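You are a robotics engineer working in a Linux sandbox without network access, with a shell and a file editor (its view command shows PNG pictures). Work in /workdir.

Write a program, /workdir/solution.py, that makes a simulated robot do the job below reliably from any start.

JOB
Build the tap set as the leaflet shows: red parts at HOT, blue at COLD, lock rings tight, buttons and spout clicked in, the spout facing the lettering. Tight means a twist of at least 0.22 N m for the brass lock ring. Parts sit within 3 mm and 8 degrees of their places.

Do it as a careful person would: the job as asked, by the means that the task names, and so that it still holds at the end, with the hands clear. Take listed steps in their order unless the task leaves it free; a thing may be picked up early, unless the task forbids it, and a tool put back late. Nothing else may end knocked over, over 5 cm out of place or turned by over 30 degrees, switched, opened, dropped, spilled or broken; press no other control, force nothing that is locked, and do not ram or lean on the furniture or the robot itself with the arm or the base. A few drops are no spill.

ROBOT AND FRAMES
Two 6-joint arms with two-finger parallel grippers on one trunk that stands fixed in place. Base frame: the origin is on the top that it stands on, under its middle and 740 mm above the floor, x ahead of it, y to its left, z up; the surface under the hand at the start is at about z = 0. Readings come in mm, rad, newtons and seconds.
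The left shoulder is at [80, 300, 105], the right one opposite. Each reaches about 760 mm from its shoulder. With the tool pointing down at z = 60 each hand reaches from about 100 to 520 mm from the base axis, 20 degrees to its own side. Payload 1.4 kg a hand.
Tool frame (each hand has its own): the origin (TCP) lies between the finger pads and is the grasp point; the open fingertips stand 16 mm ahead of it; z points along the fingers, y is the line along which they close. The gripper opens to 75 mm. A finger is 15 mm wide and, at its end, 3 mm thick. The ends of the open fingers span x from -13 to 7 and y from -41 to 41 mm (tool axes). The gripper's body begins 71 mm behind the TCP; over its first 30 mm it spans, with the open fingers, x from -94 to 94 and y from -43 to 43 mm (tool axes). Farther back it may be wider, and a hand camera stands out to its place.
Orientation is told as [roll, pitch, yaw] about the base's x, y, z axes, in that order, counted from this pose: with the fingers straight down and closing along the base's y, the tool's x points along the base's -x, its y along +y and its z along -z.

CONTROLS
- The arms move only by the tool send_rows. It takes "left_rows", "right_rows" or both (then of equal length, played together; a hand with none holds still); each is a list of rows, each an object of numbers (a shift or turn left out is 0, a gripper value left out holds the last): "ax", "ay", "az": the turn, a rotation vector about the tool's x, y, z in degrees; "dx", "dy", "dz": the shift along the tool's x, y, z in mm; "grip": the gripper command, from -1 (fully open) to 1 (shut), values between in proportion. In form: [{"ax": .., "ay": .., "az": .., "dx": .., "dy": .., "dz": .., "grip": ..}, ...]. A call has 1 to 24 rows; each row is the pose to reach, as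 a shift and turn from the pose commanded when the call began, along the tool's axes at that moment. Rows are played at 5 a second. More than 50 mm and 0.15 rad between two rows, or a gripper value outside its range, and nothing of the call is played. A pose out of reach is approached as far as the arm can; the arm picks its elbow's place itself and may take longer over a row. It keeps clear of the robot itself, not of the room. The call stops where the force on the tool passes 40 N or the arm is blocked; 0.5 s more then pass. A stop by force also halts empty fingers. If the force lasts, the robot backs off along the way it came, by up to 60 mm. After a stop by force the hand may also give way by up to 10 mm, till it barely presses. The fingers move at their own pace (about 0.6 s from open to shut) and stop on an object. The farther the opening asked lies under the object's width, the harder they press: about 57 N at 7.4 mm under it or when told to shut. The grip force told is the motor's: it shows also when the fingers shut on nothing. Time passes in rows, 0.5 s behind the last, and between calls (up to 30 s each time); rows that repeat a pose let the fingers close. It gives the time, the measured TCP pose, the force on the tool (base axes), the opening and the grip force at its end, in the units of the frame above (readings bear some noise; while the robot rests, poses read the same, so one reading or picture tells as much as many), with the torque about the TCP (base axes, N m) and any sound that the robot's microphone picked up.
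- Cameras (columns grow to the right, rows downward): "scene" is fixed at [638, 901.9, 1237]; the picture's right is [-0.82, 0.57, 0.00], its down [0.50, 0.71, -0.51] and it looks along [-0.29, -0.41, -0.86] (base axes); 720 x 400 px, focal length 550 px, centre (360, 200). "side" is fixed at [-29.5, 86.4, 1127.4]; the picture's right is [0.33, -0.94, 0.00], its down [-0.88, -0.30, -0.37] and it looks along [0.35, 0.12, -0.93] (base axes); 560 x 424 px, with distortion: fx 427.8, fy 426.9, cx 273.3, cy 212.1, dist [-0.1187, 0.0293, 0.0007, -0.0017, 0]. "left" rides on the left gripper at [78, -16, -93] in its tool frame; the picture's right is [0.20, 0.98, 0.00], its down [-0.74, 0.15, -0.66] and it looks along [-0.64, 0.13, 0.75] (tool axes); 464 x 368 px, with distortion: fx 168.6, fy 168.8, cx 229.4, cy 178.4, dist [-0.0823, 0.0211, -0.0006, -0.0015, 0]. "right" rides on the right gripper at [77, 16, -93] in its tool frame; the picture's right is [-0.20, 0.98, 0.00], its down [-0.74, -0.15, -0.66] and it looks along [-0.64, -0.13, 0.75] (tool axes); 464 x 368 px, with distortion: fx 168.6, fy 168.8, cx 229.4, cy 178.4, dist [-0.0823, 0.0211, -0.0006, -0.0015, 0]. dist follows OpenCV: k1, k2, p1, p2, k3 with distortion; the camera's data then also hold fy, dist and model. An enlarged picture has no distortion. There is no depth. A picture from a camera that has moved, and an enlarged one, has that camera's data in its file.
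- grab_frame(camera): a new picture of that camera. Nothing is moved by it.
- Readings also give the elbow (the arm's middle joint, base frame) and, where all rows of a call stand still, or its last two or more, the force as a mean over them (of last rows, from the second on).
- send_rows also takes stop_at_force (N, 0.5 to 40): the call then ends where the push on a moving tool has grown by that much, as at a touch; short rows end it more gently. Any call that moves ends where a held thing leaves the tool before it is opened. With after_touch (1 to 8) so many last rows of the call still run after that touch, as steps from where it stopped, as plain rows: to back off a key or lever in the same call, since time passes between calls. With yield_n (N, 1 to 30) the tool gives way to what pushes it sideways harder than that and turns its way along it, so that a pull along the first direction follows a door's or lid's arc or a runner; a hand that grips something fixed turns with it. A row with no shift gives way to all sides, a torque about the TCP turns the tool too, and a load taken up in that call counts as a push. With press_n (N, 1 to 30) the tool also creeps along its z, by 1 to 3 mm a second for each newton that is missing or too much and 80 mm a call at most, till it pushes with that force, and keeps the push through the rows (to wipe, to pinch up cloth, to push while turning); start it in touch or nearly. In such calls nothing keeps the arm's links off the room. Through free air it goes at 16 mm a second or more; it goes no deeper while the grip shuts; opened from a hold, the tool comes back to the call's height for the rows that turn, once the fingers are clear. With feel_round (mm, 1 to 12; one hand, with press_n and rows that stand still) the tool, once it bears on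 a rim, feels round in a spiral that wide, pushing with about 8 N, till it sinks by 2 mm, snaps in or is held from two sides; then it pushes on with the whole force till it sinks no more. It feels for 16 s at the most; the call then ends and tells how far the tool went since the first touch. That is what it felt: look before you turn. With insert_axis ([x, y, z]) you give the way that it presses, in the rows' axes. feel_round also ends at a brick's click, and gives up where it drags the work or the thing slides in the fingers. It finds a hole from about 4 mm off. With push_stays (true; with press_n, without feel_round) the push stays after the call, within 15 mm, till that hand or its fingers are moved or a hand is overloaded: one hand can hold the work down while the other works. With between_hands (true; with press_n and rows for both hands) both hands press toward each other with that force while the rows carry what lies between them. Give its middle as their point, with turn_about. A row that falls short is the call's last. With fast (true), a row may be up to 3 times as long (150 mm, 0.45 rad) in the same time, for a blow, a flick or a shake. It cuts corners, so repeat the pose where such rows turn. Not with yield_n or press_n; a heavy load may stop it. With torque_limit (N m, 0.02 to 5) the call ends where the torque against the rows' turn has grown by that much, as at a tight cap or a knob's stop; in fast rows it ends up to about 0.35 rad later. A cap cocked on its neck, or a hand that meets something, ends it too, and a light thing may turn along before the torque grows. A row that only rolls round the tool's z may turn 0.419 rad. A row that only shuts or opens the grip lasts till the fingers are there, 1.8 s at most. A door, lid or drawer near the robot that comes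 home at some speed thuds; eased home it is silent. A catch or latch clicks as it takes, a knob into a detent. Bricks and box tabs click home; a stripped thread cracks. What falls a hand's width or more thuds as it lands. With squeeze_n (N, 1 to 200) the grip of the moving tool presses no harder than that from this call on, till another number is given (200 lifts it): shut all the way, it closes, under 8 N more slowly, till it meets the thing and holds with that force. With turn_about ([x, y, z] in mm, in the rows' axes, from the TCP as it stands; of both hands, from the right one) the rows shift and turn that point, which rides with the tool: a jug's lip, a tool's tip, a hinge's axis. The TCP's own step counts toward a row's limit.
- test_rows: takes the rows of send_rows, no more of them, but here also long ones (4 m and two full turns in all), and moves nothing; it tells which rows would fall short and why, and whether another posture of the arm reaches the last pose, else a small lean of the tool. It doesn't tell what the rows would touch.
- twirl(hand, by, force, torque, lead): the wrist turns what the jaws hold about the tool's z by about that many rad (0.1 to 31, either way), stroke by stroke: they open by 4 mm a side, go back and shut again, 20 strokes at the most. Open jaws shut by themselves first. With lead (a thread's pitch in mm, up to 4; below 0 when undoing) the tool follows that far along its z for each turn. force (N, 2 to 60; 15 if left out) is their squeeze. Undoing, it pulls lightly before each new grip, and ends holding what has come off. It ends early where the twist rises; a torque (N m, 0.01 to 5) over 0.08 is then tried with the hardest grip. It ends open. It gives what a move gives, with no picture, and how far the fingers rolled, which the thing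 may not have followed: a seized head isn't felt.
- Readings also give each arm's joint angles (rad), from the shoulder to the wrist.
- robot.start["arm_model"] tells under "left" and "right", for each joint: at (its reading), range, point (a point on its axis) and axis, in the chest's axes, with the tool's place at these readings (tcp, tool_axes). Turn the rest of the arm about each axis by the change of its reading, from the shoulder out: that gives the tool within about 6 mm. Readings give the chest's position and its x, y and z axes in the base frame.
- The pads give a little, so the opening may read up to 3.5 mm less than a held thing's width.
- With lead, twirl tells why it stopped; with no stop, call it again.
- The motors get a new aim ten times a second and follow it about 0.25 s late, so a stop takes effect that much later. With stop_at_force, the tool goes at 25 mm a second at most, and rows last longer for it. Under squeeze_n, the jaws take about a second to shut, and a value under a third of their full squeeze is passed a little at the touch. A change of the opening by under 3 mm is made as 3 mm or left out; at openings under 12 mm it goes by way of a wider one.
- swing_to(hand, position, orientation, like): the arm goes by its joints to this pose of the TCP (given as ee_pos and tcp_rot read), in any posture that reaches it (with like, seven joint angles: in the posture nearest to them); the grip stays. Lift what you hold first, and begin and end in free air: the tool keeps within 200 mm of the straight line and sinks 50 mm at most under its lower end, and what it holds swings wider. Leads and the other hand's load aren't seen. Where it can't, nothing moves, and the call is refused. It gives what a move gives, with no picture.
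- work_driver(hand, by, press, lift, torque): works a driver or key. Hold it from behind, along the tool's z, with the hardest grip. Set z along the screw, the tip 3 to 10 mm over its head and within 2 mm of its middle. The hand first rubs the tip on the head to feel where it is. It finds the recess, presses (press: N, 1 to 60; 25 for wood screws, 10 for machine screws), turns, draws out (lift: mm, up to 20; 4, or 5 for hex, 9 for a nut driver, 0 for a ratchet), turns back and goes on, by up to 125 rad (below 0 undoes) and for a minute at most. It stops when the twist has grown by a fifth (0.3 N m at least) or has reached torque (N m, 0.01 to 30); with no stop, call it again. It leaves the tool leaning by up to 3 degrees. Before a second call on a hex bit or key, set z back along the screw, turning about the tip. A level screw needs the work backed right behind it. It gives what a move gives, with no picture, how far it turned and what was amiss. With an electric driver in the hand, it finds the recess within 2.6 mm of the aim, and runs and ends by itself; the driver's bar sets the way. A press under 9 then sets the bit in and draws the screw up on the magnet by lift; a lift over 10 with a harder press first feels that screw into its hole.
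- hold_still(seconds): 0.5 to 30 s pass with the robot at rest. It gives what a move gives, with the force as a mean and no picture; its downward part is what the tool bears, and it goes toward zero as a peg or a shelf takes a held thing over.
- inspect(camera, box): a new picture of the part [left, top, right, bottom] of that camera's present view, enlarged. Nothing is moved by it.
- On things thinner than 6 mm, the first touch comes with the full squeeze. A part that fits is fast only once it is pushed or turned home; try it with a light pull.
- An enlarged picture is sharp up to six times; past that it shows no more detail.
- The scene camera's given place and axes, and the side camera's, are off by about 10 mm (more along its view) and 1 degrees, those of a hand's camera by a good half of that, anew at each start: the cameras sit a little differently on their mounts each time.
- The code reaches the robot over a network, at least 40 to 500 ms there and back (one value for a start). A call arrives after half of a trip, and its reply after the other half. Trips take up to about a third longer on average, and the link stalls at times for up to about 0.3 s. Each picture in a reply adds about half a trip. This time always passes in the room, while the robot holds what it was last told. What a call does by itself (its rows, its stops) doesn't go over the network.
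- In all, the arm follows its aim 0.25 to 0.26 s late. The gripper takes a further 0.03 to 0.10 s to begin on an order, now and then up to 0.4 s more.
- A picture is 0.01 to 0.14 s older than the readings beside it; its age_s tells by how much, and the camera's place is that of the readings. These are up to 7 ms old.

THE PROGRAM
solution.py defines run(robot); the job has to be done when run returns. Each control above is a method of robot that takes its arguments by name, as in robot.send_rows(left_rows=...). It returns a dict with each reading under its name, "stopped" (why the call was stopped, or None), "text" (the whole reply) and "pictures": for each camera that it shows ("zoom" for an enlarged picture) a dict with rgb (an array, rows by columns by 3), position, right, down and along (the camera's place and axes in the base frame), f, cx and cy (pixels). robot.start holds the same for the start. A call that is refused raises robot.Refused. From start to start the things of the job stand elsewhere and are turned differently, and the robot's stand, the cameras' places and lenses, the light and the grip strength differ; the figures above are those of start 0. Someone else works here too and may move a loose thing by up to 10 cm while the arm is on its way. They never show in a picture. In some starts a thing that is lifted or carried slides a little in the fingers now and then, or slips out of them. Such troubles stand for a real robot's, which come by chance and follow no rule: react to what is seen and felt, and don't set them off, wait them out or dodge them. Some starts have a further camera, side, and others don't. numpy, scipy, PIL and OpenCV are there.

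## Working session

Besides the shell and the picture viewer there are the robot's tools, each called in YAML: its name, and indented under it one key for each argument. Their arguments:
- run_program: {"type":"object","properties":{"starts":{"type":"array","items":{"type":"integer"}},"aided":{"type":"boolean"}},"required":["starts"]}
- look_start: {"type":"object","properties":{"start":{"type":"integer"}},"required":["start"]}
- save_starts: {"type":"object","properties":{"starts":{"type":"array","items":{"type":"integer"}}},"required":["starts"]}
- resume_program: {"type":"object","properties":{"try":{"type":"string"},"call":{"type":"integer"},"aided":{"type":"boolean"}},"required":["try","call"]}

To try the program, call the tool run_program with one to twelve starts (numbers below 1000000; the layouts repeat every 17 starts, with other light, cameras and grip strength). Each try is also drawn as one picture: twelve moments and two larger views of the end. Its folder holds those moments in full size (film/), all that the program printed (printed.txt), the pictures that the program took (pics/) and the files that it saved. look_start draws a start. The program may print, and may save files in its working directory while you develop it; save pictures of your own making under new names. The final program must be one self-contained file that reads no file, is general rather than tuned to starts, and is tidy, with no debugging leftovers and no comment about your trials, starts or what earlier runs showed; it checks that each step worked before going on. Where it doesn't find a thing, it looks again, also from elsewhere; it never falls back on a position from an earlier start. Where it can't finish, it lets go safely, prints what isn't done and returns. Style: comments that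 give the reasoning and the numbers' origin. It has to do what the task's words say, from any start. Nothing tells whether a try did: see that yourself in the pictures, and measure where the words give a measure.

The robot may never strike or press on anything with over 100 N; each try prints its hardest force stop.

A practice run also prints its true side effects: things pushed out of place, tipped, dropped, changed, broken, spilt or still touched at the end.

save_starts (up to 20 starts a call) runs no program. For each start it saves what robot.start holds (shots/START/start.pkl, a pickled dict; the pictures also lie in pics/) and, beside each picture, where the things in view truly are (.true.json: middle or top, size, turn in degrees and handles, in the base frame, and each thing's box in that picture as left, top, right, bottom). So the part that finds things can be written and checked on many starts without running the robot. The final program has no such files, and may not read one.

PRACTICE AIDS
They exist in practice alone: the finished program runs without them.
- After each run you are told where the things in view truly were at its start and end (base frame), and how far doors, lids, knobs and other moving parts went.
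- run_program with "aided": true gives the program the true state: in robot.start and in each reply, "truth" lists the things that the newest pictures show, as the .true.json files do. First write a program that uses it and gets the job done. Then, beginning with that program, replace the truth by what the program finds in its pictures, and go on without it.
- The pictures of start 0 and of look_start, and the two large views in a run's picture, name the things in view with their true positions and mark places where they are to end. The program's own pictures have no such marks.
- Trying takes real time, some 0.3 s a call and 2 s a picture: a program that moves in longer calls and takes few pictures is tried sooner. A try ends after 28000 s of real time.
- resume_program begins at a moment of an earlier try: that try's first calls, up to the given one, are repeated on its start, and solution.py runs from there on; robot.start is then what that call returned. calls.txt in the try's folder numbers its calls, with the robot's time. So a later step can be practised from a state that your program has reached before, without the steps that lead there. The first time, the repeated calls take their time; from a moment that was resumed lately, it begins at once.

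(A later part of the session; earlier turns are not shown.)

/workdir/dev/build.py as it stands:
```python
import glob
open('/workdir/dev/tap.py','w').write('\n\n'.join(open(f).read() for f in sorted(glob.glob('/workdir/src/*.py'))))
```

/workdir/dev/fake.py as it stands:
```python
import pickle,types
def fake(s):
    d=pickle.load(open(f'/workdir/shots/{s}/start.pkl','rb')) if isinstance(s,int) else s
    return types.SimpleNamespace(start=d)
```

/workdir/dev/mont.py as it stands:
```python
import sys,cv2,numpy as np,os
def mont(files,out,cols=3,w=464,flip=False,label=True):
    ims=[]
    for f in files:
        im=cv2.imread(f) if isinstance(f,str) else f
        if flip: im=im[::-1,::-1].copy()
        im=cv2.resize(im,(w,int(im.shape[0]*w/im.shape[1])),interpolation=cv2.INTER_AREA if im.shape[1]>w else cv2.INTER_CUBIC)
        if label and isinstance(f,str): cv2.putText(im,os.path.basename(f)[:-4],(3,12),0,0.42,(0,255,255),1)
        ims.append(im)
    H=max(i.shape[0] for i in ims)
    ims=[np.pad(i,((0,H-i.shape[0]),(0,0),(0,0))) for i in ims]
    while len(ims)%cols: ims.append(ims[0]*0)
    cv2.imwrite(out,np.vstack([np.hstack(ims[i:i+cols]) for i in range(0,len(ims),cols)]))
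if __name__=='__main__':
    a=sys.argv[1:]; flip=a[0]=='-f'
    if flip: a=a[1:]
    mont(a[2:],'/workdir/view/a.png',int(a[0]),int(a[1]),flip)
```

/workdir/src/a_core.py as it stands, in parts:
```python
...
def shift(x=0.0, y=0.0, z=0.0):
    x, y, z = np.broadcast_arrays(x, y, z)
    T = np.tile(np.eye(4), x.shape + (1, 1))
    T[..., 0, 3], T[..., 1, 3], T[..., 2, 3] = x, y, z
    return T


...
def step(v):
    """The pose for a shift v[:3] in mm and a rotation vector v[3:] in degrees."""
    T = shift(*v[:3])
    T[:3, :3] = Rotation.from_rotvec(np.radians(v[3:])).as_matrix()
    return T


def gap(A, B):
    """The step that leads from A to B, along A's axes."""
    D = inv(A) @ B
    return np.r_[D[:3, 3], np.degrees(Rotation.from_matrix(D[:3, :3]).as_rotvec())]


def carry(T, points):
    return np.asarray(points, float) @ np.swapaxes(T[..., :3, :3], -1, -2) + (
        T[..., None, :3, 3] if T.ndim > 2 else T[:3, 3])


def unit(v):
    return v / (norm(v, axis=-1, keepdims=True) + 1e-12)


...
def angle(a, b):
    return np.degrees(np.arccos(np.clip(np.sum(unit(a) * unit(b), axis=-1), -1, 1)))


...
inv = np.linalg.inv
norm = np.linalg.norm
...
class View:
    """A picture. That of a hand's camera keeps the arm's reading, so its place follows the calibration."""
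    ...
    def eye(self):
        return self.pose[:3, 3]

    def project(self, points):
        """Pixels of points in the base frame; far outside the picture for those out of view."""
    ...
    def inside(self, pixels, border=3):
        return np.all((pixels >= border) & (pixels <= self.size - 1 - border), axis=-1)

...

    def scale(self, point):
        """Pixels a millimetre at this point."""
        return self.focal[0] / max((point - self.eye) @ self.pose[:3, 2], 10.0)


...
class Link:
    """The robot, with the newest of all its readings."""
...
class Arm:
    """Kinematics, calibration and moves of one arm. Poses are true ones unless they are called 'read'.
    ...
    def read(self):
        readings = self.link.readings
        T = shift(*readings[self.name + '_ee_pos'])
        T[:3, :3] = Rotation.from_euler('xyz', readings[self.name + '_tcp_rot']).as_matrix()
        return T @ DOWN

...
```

View /workdir/view/a.png

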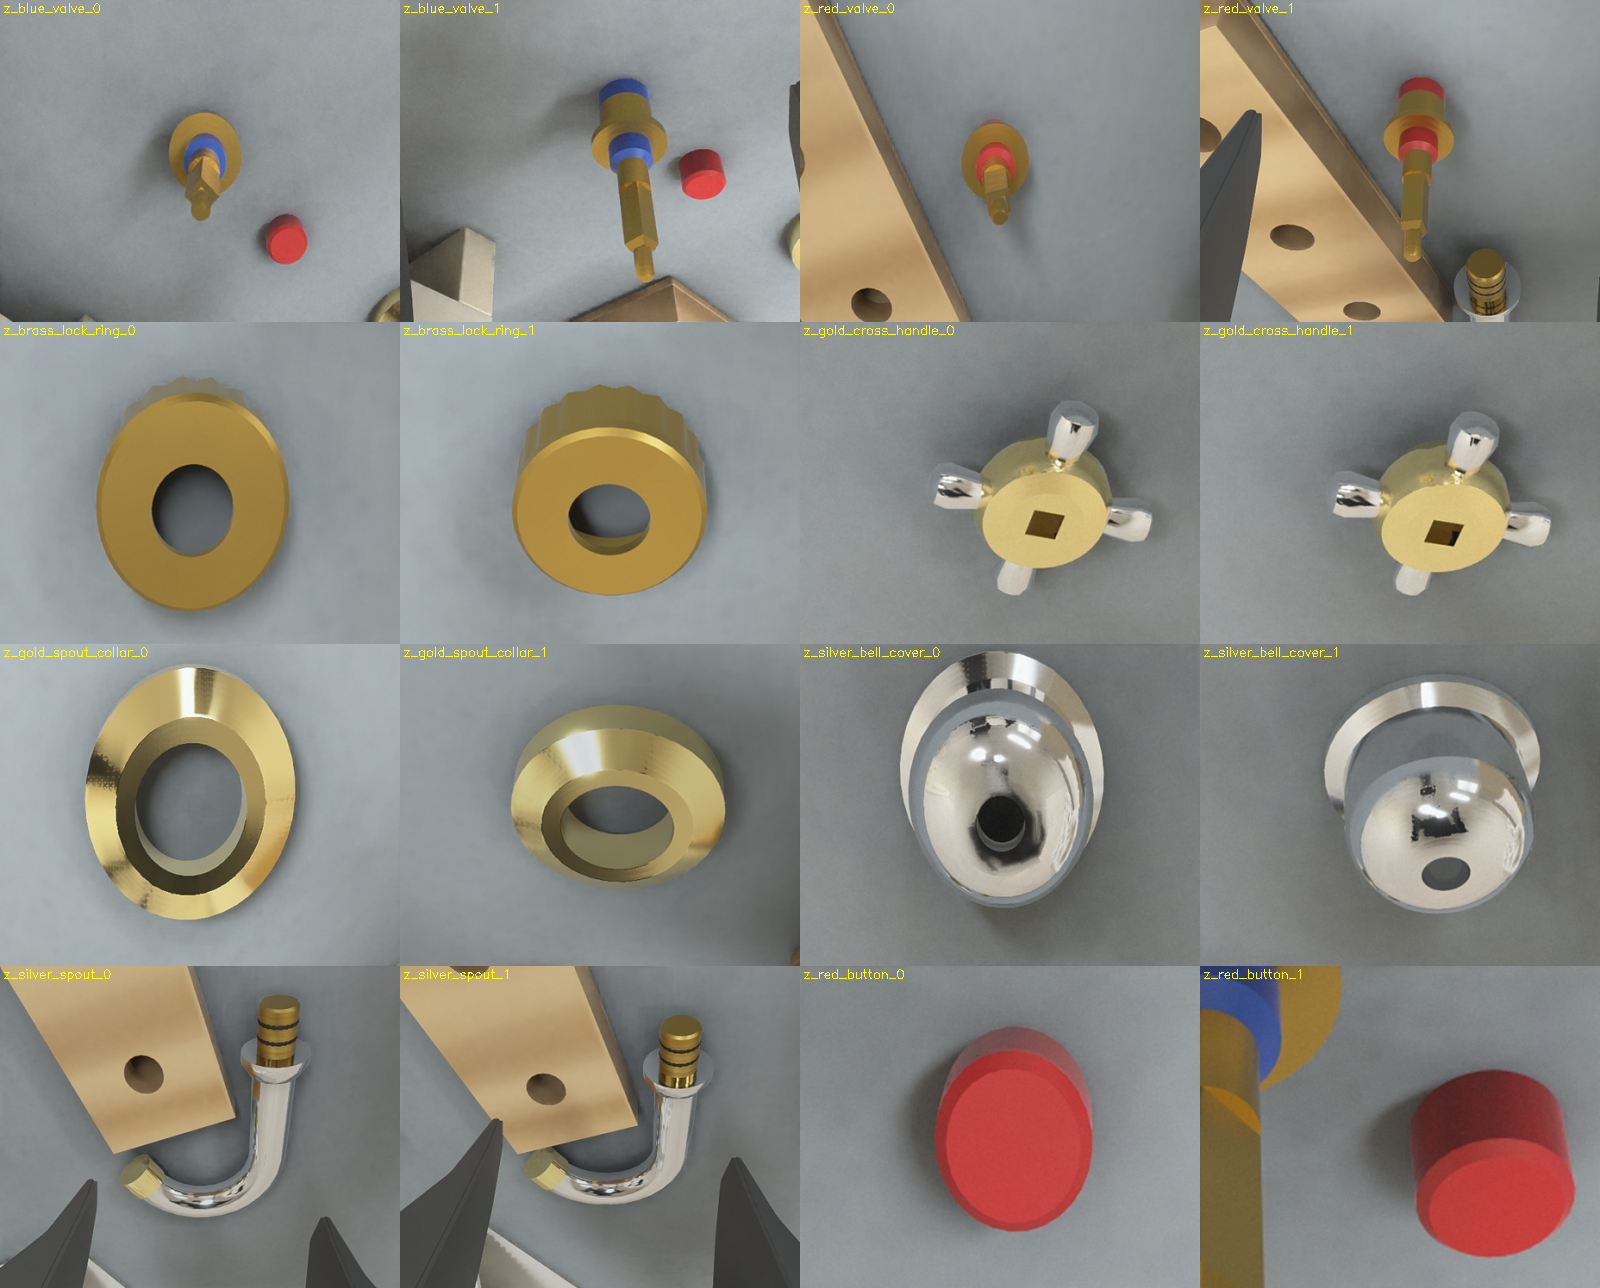

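```bash
cd /workdir; python3 - <<'E'
import pickle,sys,cv2,numpy as np
sys.path.insert(0,'dev')
from mont import mont
F=pickle.load(open('runs/007_start12/fing.pkl','rb'))
ims=[]
for g in (-1,0,1):
    e=F[('right',g)]
    print(g,e['s']['right_opening'],[(p['f'],p['cx'],p['cy'],p['rgb'].shape) for p in e['pics']])
    for p in e['pics']:
        im=p['rgb'][...,::-1].astype(np.float32)/255
        ims.append((im**0.6*255).astype(np.uint8))
mont([ims[i] for i in (0,2,4,1,3,5)],'view/a.png',3,620)
E
```

```text
-1 75.0 [(168.6, 229.4, 178.4, (368, 464, 3)), (469.6, 223.5, 167.1, (374, 464, 3))]
0 38.1 [(168.6, 229.4, 178.4, (368, 464, 3)), (469.6, 223.5, 167.1, (374, 464, 3))]
1 0.0 [(168.6, 229.4, 178.4, (368, 464, 3)), (469.6, 223.5, 167.1, (374, 464, 3))]
```

View /workdir/view/a.png

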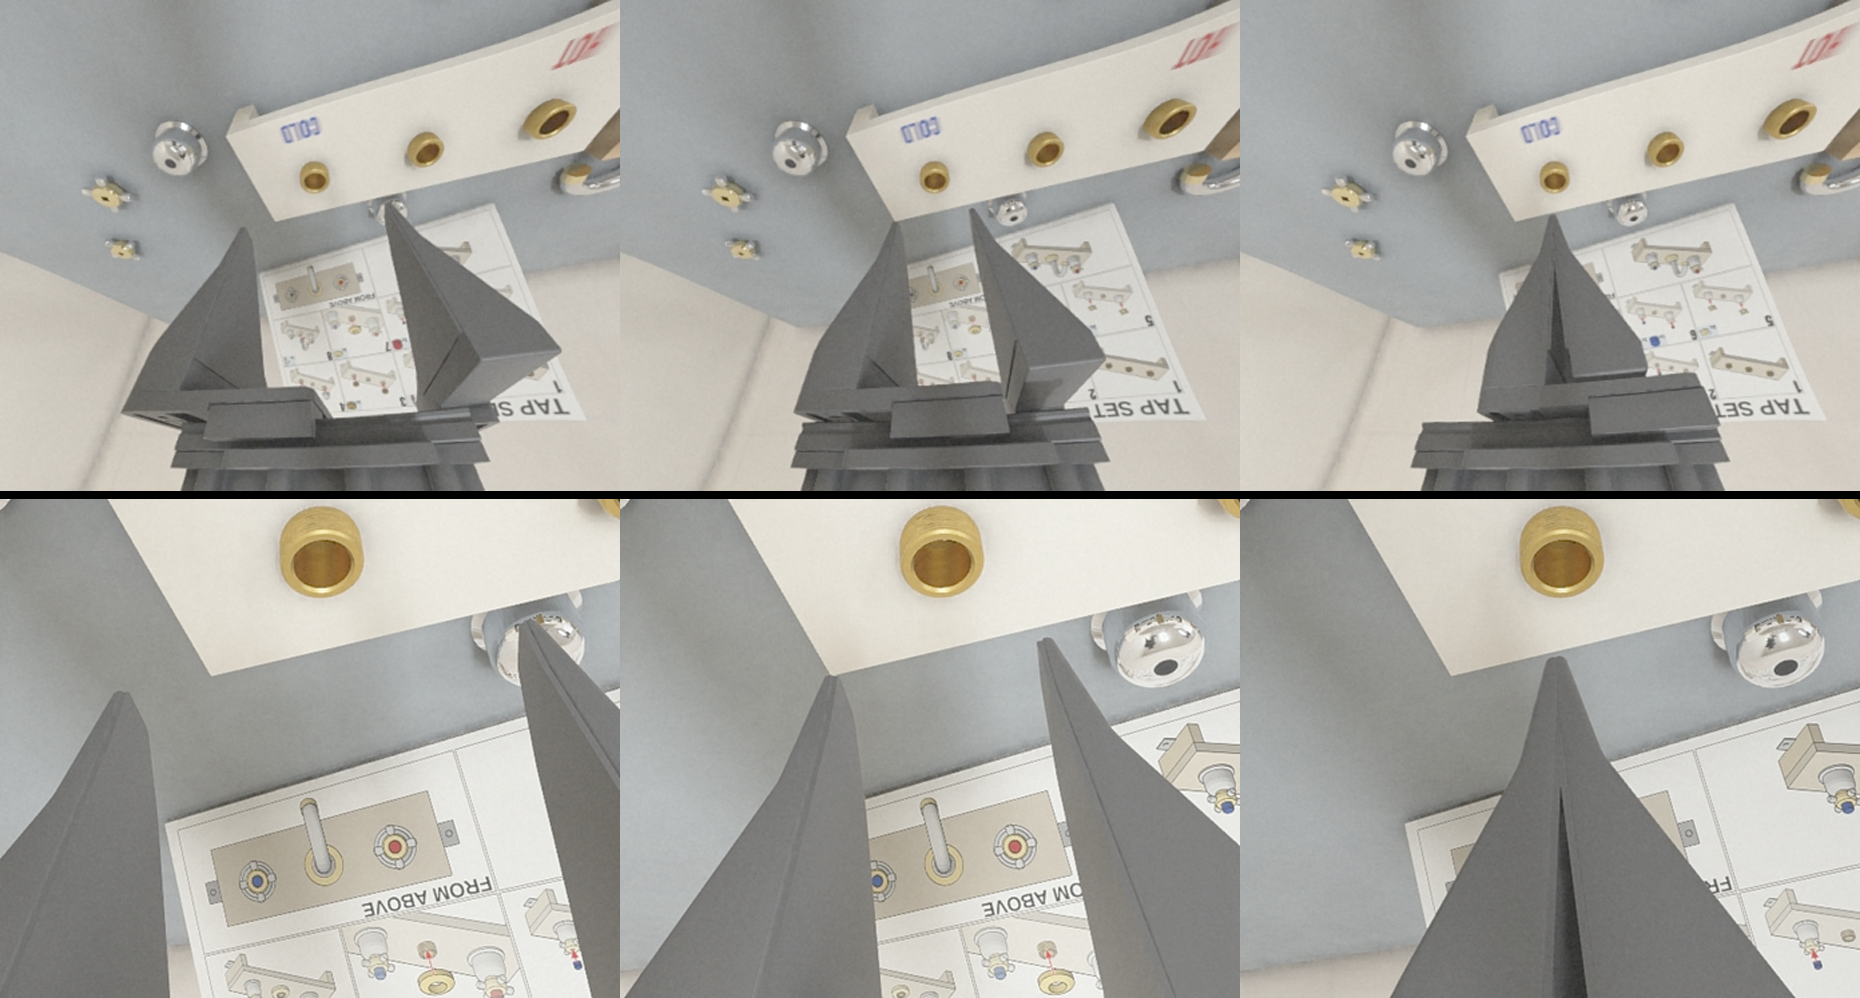

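```bash
cd /workdir; python3 - <<'E'
import pickle,sys,cv2,numpy as np
sys.path.insert(0,'dev')
from mont import mont
D=pickle.load(open('runs/006_start12/cal.pkl','rb'))
print(len(D),[len(e['pics']) for e in D][:5],[p['f'] for p in D[0]['pics']])
ims=[]
for i in (0,7,15,23,31,44):
    for p in D[i]['pics'][:2]: ims.append(p['rgb'][...,::-1].copy())
mont(ims,'view/a.png',4,464)
ims=[]
for s in (1,3,4,7):
    st,S=pickle.load(open(f'runs/009_start{s}/survey.pkl','rb'))
    for i in (3,9,11,12): ims.append(S[i][2][0]['rgb'][...,::-1].copy())
mont(ims,'view/b.png',4,464,True)
E
```

```text
50 [4, 4, 4, 4, 4] [168.6, 312.2, 310.7, 308.6]
```

View /workdir/view/a.png

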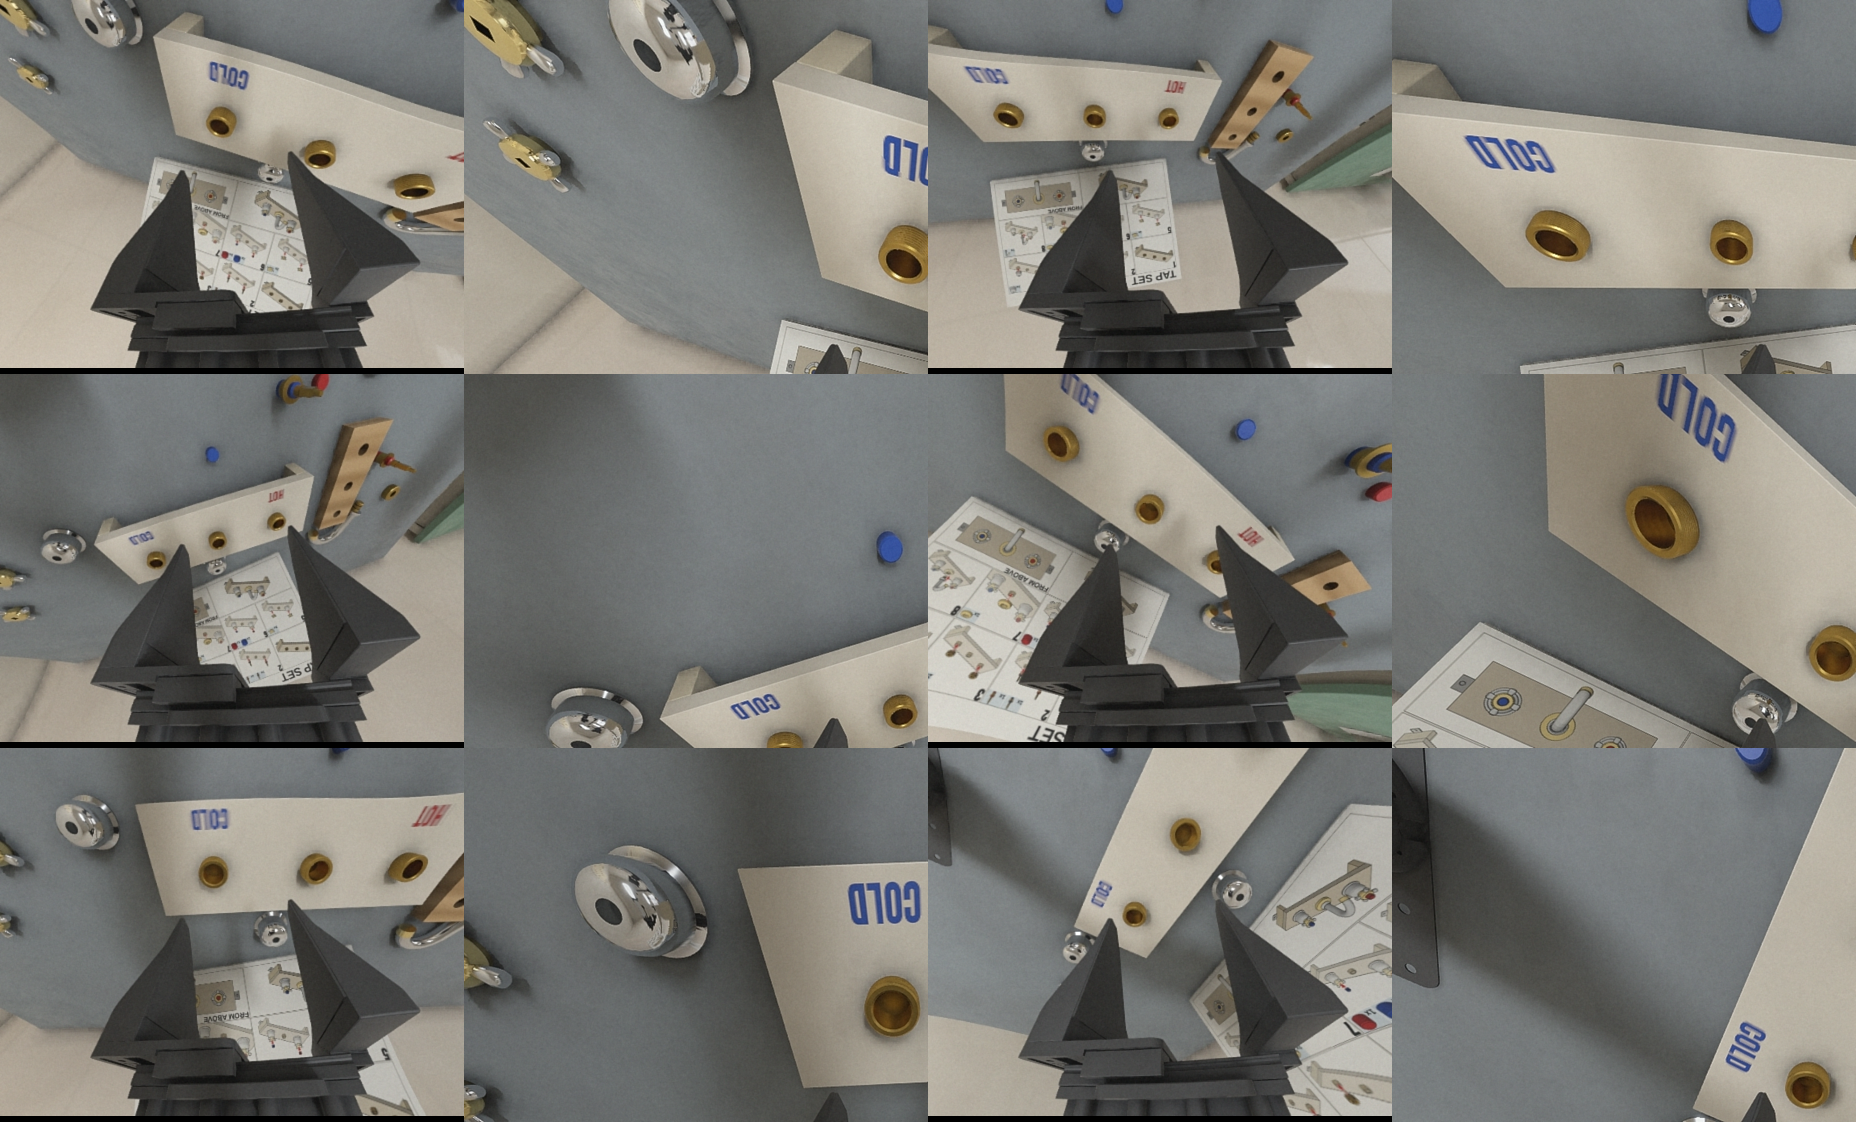

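View /workdir/view/b.png

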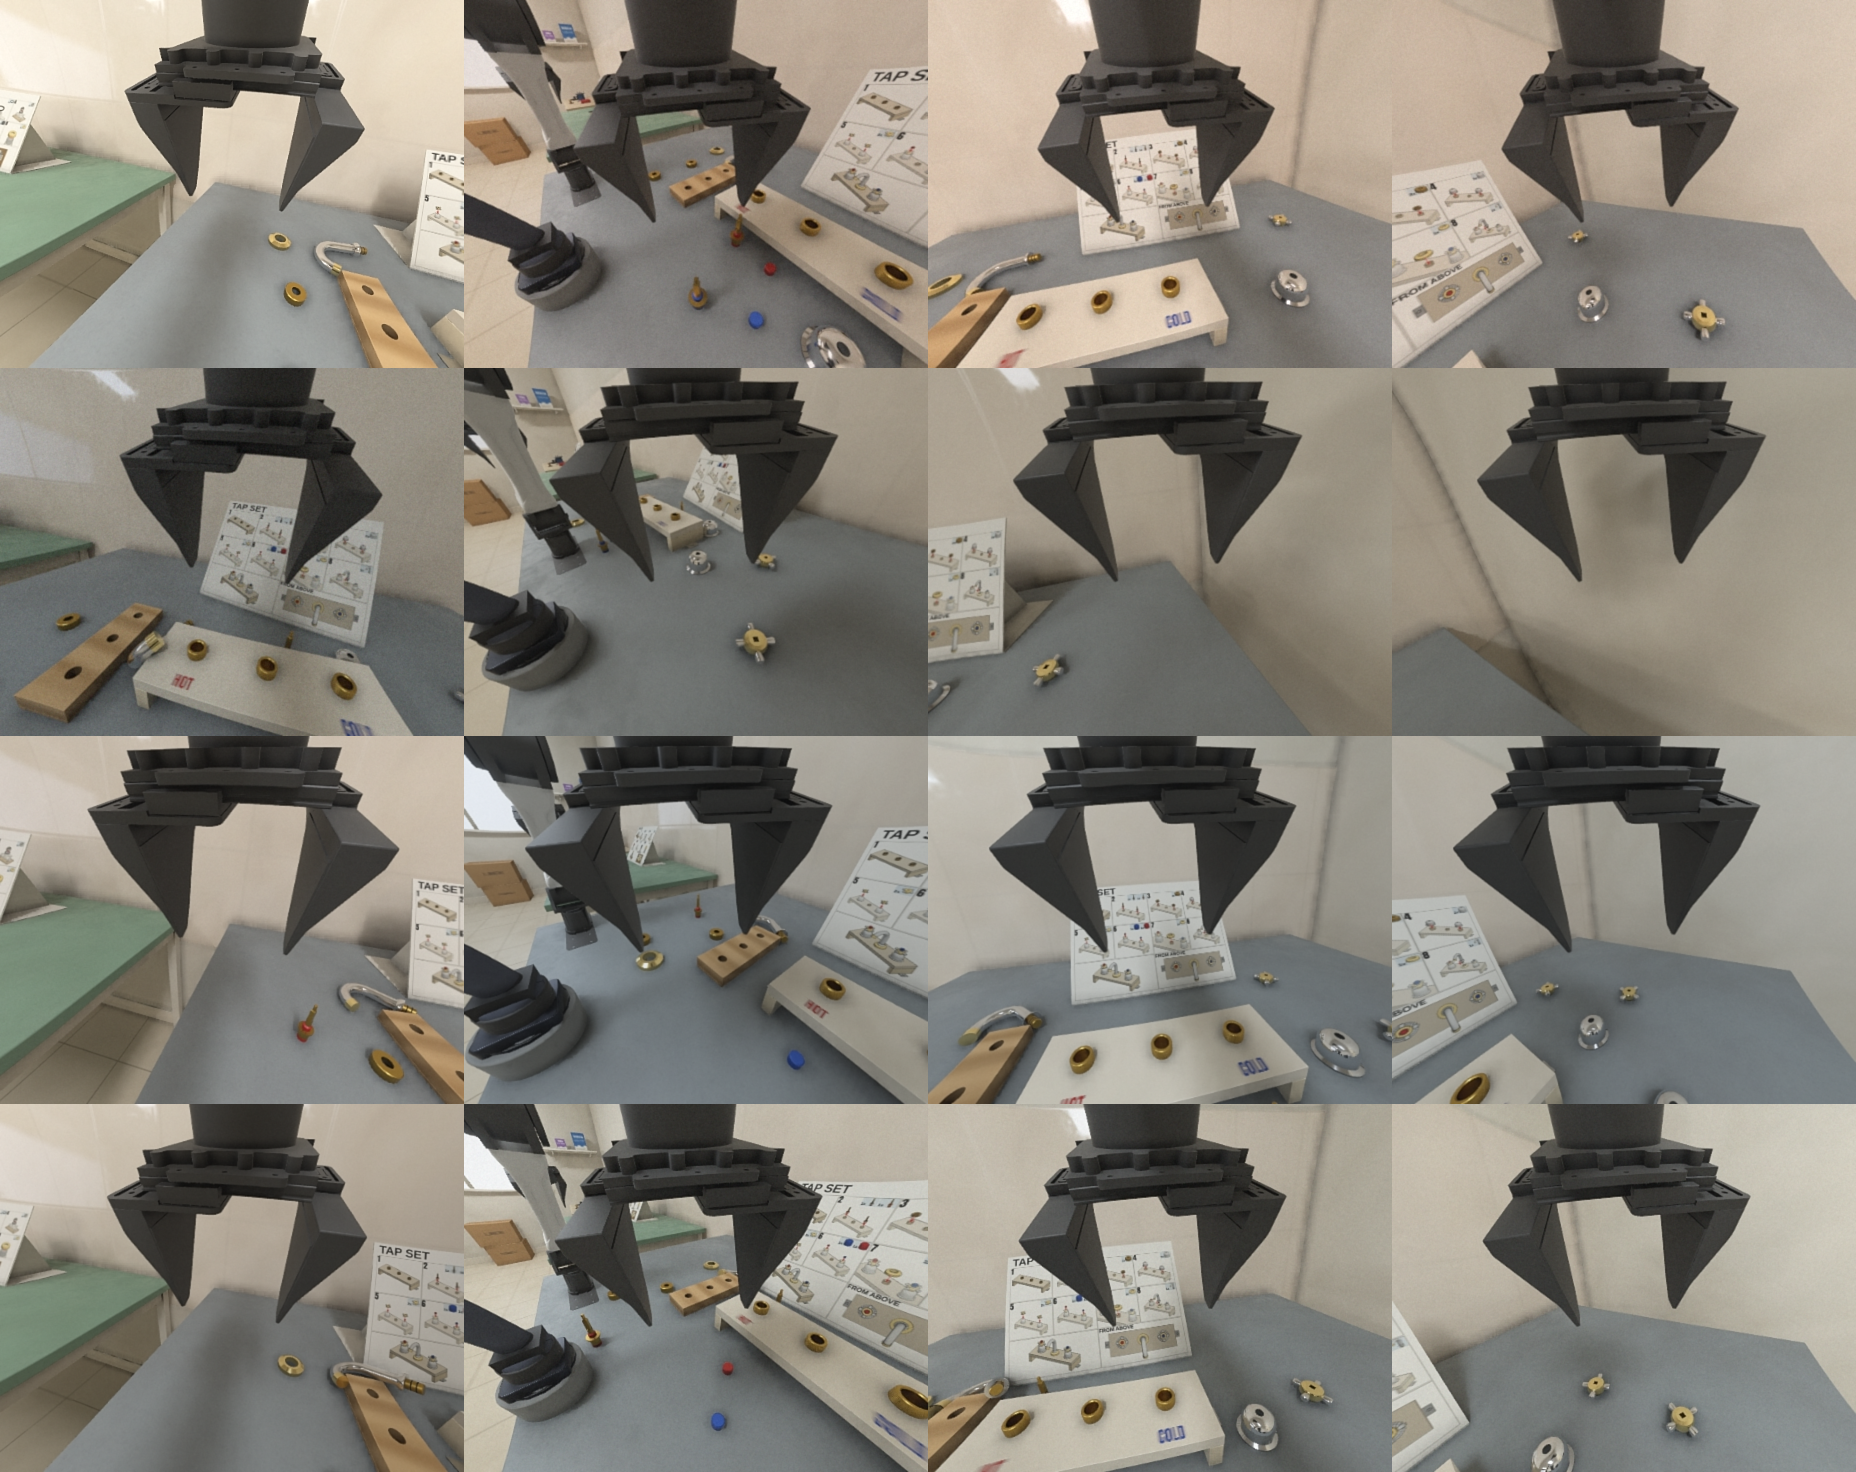

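```bash
cd /workdir; cat > src/b_shapes.py <<'E'
# ----------------------------------------------------------------------------------------------
# Shapes
# ----------------------------------------------------------------------------------------------

TABLE, CREAM, WOOD, BRASS, GOLD, CHROME, RED, BLUE, DARK = range(9)


class Shape:
    """A surface of quadrilaterals, made of skins. A skin is a stack of rings of corners, each ring
    counterclockwise seen from the next, with the material of each band between two rings."""

    def __init__(self, *skins):
        self.skins = skins
        quads, materials, ends, sides = [], [], [], []
        for rings, paint in skins:
            after = np.roll(rings, -1, axis=1)
            index = sum(map(len, quads)) + np.arange(rings[1:, :, 0].size).reshape(len(rings) - 1, -1)
            quads.append(np.stack([rings[:-1], after[:-1], after[1:], rings[1:]], axis=2).reshape(-1, 4, 3))
            materials.append(np.repeat(np.broadcast_to(paint, len(index)), index.shape[1]))
            ends += [np.stack(pair, axis=2).reshape(-1, 2, 3) for pair in ((rings[1:-1], after[1:-1]), (rings[:-1], rings[1:]))]
            sides += [np.stack(pair, axis=2).reshape(-1, 2) for pair in ((index[:-1], index[1:]), (np.roll(index, 1, axis=1), index))]
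        self.quads, self.materials, self.ends, self.sides = map(np.concatenate, (quads, materials, ends, sides))
        across = np.cross(self.quads[:, 2] - self.quads[:, 0], self.quads[:, 3] - self.quads[:, 1])
        self.areas, self.normals, self.middles = norm(across, axis=1) / 2, unit(across), self.quads.mean(axis=1)
        one, other = self.sides.T
        self.sharp = (angle(self.normals[one], self.normals[other]) > 28) | (self.materials[one] != self.materials[other])
        corners = self.quads.reshape(-1, 3)
        self.low, self.high = corners.min(axis=0), corners.max(axis=0)
        self.middle, self.radius = (self.low + self.high) / 2, norm(self.high - self.low) / 2

    def __add__(self, other):
        return Shape(*self.skins, *other.skins)

    def moved(self, T):
        order = 1 if np.linalg.det(T) > 0 else -1
        return Shape(*((carry(T, rings[:, ::order]), paint) for rings, paint in self.skins))

    def facing(self, eye):
        return np.sum((eye - self.middles) * self.normals, axis=1) > 0

    def hides(self, eye, points):
        """Which points lie behind the surface, seen from the eye."""
        hidden = np.zeros(len(points), bool)
        rays = points - eye
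        rays = rays - 0.6 * unit(rays)      # a point must not be hidden by the face that it lies on
        near = norm(np.cross(unit(rays), self.middle - eye), axis=1) < self.radius
        quads = self.quads[self.facing(eye)] - eye
        if near.any() and len(quads):
            # A ray meets a face where it is a sum of the rays to its corners with no negative share.
            walls = np.cross(np.roll(quads, -1, axis=1), quads)
            within = np.all(walls.astype(np.float32) @ rays[near].T.astype(np.float32) >= 0, axis=1)
            normals = self.normals[self.facing(eye)]
            behind = normals @ rays[near].T < np.sum(normals * quads.mean(axis=1), axis=1)[:, None]
            hidden[near] = np.any(within & behind, axis=0)
        return hidden

    def edges(self, eye, spacing):
        """Marks on the outline and the creases in sight: the number of the edge and the place along it."""
        front = self.facing(eye)[self.sides]
        chosen = np.flatnonzero((front[:, 0] != front[:, 1]) | (front[:, 0] & self.sharp))
        a, b = np.moveaxis(self.ends[chosen], 1, 0)
        lengths = norm(np.cross(b - a, unit(a - eye)), axis=1)
        total = np.cumsum(lengths)
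        places = np.arange(spacing / 2, total[-1], spacing)
        k = np.searchsorted(total, places)
        numbers, along = chosen[k], 1 - (total[k] - places) / lengths[k]
        seen = ~self.hides(eye, self.marks(numbers, along)[0])
        return numbers[seen], along[seen]

    def marks(self, numbers, along):
        a, b = np.moveaxis(self.ends[numbers], 1, 0)
        return a + (b - a) * along[:, None], unit(b - a)

    def scatter(self, count):
        """Points spread evenly over the surface, with the number of the face that each lies on."""
        total = np.cumsum(self.areas)
        faces = np.searchsorted(total, (np.arange(count) + 0.5) * total[-1] / count)
        u, v = (np.arange(count)[:, None] * [0.7549, 0.5698] % 1).T[..., None]      # an even 2-D sequence
        a, b, c, d = np.moveaxis(self.quads[faces], 1, 0)
        return (a + (b - a) * u) * (1 - v) + (d + (c - d) * u) * v, faces


def lathe(outline, paint, corners=40):
    """A turned body, from its (radius, height) outline drawn upward on the outside."""
    a = np.arange(corners) * 2 * np.pi / corners
    r, z = np.array(outline, float).T[..., None]
    return Shape((np.stack([r * np.cos(a), r * np.sin(a), z + 0 * a], axis=-1), paint))


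def prism(sections, paint):
    """A body with flat sides, from its (x from, x to, y from, y to, z) sections, closed at both ends."""
    rings = [[(x0, y0, z), (x1, y0, z), (x1, y1, z), (x0, y1, z)] for x0, x1, y0, y1, z in sections]
    caps = [np.tile(np.mean(ring, axis=0), (4, 1)) for ring in (rings[0], rings[-1])]
    return Shape((np.array([caps[0], *rings, caps[1]], float), paint))


def block(x0, x1, y0, y1, z0, z1, paint):
    return prism([(x0, x1, y0, y1, z0), (x0, x1, y0, y1, z1)], paint)
E
cat > src/c_fit.py <<'E'
# ----------------------------------------------------------------------------------------------
# Fitting a shape to the edges in pictures
# ----------------------------------------------------------------------------------------------

def slopes(view):
    """The picture's change along its columns and rows, in lightness and two colour channels."""
    if not hasattr(view, 'slopes'):
        lab = cv2.cvtColor(view.rgb.astype(np.float32) / 255, cv2.COLOR_RGB2Lab)
        lab = cv2.GaussianBlur(lab, (0, 0), 0.9)
        view.slopes = [cv2.Sobel(lab, cv2.CV_32F, dx, 1 - dx, ksize=3) / 8 for dx in (1, 0)]
        view.grain = np.median(norm(view.slopes[0][::3, ::3], axis=-1))
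    return view.slopes


def sample(image, pixels):
    flat = pixels.reshape(-1, 1, 2).astype(np.float32)
    parts = [cv2.remap(image, flat[k:k + 30000], None, cv2.INTER_LINEAR) for k in range(0, len(flat), 30000)]
    return np.concatenate(parts).reshape(pixels.shape[:-1] + image.shape[2:])


def contrast(view, pixels, normals):
    """From 0 to 1: how clearly an edge with this normal runs through these pixels."""
    gx, gy = (sample(g, pixels) for g in slopes(view))
    nx, ny = normals[..., :1], normals[..., 1:]
    across, along = norm(gx * nx + gy * ny, axis=-1), norm(gy * nx - gx * ny, axis=-1)
    clear = np.maximum(across - along - 1.5 * view.grain, 0)
    return clear / (clear + 2.0), across      # 2 Lab units a pixel: a weak but plain edge


def in_sight(view, points, others):
    """Which points lie in the picture and behind none of the others, given as (shape, pose)."""
    seen = view.inside(view.project(points))
    for shape, pose in others:
        back = inv(pose)
        seen[seen] = ~shape.hides(carry(back, view.eye), carry(back, points[seen]))
    return seen


def edge_normals(view, points, tangents):
    pixels = view.project(points)
    t = unit(view.project(points + 0.1 * tangents) - pixels)
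    return pixels, np.stack([-t[..., 1], t[..., 0]], axis=-1)


class Marks:
    """A shape's edges as one view should show them, and the picture's edges near each of them."""

    def __init__(self, shape, pose, view, reach, others=()):
        self.view = view
        spacing = max(2.5 / view.scale(carry(pose, shape.middle)), shape.radius / 45)
        numbers, along = shape.edges(carry(inv(pose), view.eye), spacing)
        seen = in_sight(view, carry(pose, shape.marks(numbers, along)[0]), others)
        self.numbers, self.along, self.spacing = numbers[seen], along[seen], spacing
        self.points, tangents = shape.marks(self.numbers, self.along)
        world = carry(pose, self.points)
        self.pixels, self.normals = edge_normals(view, world, tangents @ pose[:3, :3].T)
        self.scale = view.focal[0] / ((world - view.eye) @ view.pose[:3, 2])      # pixels a millimetre
        self.spread = np.hypot(reach * self.scale, 0.6)[:, None]
        self.offsets = self.strength = np.zeros((0, 1))
        if seen.any():
            span = min(3 * self.spread.max(), 40.0)
            steps = np.arange(-span, span, 0.7)
            clear, slope = contrast(view, self.pixels[:, None] + steps[:, None] * self.normals[:, None], self.normals[:, None])
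            a, b, c = slope[:, :-2], slope[:, 1:-1], slope[:, 2:]
            self.offsets = steps[1:-1] + 0.7 * np.clip((a - c) / np.minimum(2 * (a - 2 * b + c), -1e-6), -0.5, 0.5)
            self.strength = np.where((b > a) & (b >= c), clear[:, 1:-1], 0)

    def moves(self, pose, points=None):
        """How far each mark crosses its edge, in pixels, when the shape takes this pose."""
        world = carry(pose, self.points if points is None else points)
        return np.sum((self.view.project(world) - self.pixels) * self.normals, axis=-1)

    def match(self, moves):
        """For each mark the mean offset of the edges near it, and from 0 to 1 how sure that match is."""
        weights = self.strength * np.exp(-0.5 * ((self.offsets - moves[:, None]) / self.spread) ** 2)
        total = weights.sum(axis=1)
        return (weights * self.offsets).sum(axis=1) / (total + 1e-9), total / (total + 0.15)

    @property
    def weights(self):
        # Marks within some 3 mm share their errors: 0.1 mm of the shape and 0.4 pixels of the picture.
        return min(self.spacing / 3, 1) / ((0.1 * self.scale) ** 2 + 0.4 ** 2)


class Fit:
    """The pose in which a shape's edges lie on those of the pictures, near a guess.

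    slack gives the guess's errors (3 mm and 3 degrees along the shape's own axes, or a 6 x 6 matrix of
    their inverse covariance); reaches the distances in mm over which edges are matched, pass by pass.
    """

    def __init__(self, shape, guess, views, slack, reaches=(1.5, 0.8, 0.4, 0.2), others=()):
        prior = np.diag(1 / np.square(slack)) if np.ndim(slack) == 1 else slack
        nudges = np.array([step(v) for v in 0.05 * np.eye(6)])
        self.pose = guess
        for reach in reaches:
            self.marks = [Marks(shape, self.pose, view, reach, [*others, *view.own()]) for view in views]
            jacobians = [m.moves(self.pose @ nudges).T / 0.05 for m in self.marks]
            x, back = np.zeros(6), gap(self.pose, guess)
            for _ in range(6):
                self.information, pull, hits = np.zeros((6, 6)), prior @ back, []
                for m, J in zip(self.marks, jacobians):
                    offsets, sure = m.match(J @ x)
                    weighted = J.T * sure * m.weights
                    self.information += weighted @ J
                    pull += weighted @ offsets
                    hits.append(sure)
                x = np.linalg.solve(self.information + prior, pull)
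            self.pose = self.pose @ step(x)
        hits = np.concatenate(hits)
        self.count, self.quality = len(hits), hits.sum() / (len(hits) + 5)
        self.errors = np.sqrt(np.diag(inv(self.information + prior)))
E
python3 - <<'E'
import re
p='/workdir/src/a_core.py'; s=open(p).read()
s=s.replace('''    def scale(self, point):''','''    def own(self):
        """The hand's own parts in this view, as (shape, pose)."""
        return hand_parts(self.hand, self.opening)

    def scale(self, point):''')
open(p,'w').write(s)
E
cat > src/b_things.py <<'E'
SEAT = lathe([(13.4, 0), (13.4, 11), (12.4, 12), (10.3, 12), (9.5, 11.2), (9.5, -10), (0, -10)], BRASS)
FINGER = prism([(-35, 25, 2, 30, -71), (-20, 12, 0, 7, -14), (-7, 3, 0, 2, 16)], DARK)
def hand_parts(hand, opening):
    return [(FINGER, hand @ shift(y=opening / 2)), (FINGER2, hand @ shift(y=-opening / 2))]
FINGER2 = FINGER.moved(np.diag([1., -1, 1, 1]))
E
cat > dev/draw.py <<'E'
import sys; sys.path.insert(0,'/workdir/dev')
from tap import *
from mont import mont
np.set_printoptions(suppress=True,linewidth=200,precision=2)
def overlay(view,items,k=2,gamma=0.8,crop=None,own=True):
    """items: (shape,pose) list"""
    im=((view.rgb[...,::-1]/255.)**gamma*255).astype(np.uint8); im=cv2.resize(im,None,fx=k,fy=k,interpolation=cv2.INTER_CUBIC)
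    allp=[]
    for shape,pose in items:
        n,a=shape.edges(carry(inv(pose),view.eye),max(3.0/view.scale(carry(pose,shape.middle)),0.2))
        P=carry(pose,shape.marks(n,a)[0]); P=P[in_sight(view,P,[o for o in items if o[0] is not shape or o[1] is not pose]+(view.own() if own else []))]
        U=(view.project(P)+0.5)*k-0.5; allp.append(U)
        for u in U: cv2.circle(im,(int(u[0]*16),int(u[1]*16)),10,(0,255,0),-1,cv2.LINE_AA,4)
    if crop and sum(map(len,allp)):
        U=np.vstack(allp); c=(U.min(0)+U.max(0))/2; h=(U.max(0)-U.min(0)).max()*0.5*crop
        im=cv2.getRectSubPix(im,(int(2*h),int(2*h)),tuple(map(float,c)))
    return im
def show(ims,cols=3,w=620,out='a'): mont(ims,f'/workdir/view/{out}.png',cols,w)
E
python3 dev/build.py; cat > dev/t1.py <<'E'
from draw import *
from fake import fake
import pickle,time
D=pickle.load(open('/workdir/runs/006_start12/cal.pkl','rb')); d,out,st=pickle.load(open('cal1.pkl','rb'))
L=Link(fake(12)); A=Arm(L,'right')
def deck(p):
    Lh,W,T,S,xo,H,leg,r,h,c,rb,c2=p
    s=block(-W-xo,W-xo,-Lh,Lh,-T,0,CREAM)+block(-W-xo,W-xo,-Lh,-Lh+leg,-H,-T,CREAM)+block(-W-xo,W-xo,Lh-leg,Lh,-H,-T,CREAM)
    seat=lathe([(r,0),(r,h-c),(r-c,h),(rb+c2,h),(rb,h-c2),(rb,0.1),(0,0.1)],BRASS)
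    for y in (-S,0,S): s=s+seat.moved(shift(y=y))
    return s
p0=np.array([159.3,53.6,18.3,100,4.4,56,20,13.4,12,1,9.5,0.8])
if __name__=='__main__':
    sh=deck(p0); ims=[]; res=[]
    for i,e in enumerate(D):
        V=[View(p,None) for p in e['pics']]
        for v in V: v.opening=75; v.hand=v.pose@inv(A.told_mount@step([0,0,0,0,0,0]))
        R,t=out[i]; T=np.eye(4);T[:3,:3]=R;T[:3,3]=t; G=V[0].pose@T@shift(x=4.4)
        t0=time.time(); f=Fit(sh,G,V[1:],[5,5,5,3,3,3]); res.append(f.pose)
        if i%7==0: print(i,f.count,round(f.quality,2),gap(G,f.pose),f.errors,time.time()-t0)
        if i in (0,7,23): ims+=[overlay(v,[(sh,f.pose)]) for v in V[1:]]
    pickle.dump(res,open('t1.pkl','wb'))
    show(ims)
E
cd dev; python3 t1.py
```

```text
0 526 0.58 [-0.64 -0.21  1.96  0.85  0.02  0.25] [0.04 0.03 0.06 0.04 0.03 0.02] 0.1465473175048828
7 838 0.62 [-0.19  0.11  0.14  0.01 -0.37  0.03] [0.03 0.03 0.04 0.02 0.04 0.02] 0.05553936958312988
14 631 0.6 [-0.17  0.15  1.02  0.25  0.75  0.14] [0.04 0.03 0.04 0.03 0.04 0.02] 0.05789041519165039
21 561 0.56 [-0.04  0.22  1.01  0.16  0.87  0.06] [0.02 0.02 0.03 0.02 0.05 0.01] 0.055107831954956055
28 812 0.62 [-0.07 -0.07  0.34  0.07  0.07  0.02] [0.01 0.03 0.03 0.02 0.03 0.01] 0.06672191619873047
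35 661 0.58 [-0.33 -0.17 -0.05 -0.07 -0.69  0.16] [0.06 0.06 0.05 0.04 0.03 0.05] 0.05196547508239746
42 704 0.59 [-0.37 -0.09  1.18 -0.15  0.87 -0.09] [0.02 0.03 0.03 0.02 0.03 0.01] 0.059064626693725586
49 649 0.6 [-0.11 -0.23  0.7  -0.21  0.4   0.02] [0.02 0.02 0.04 0.02 0.05 0.01] 0.04951000213623047
```

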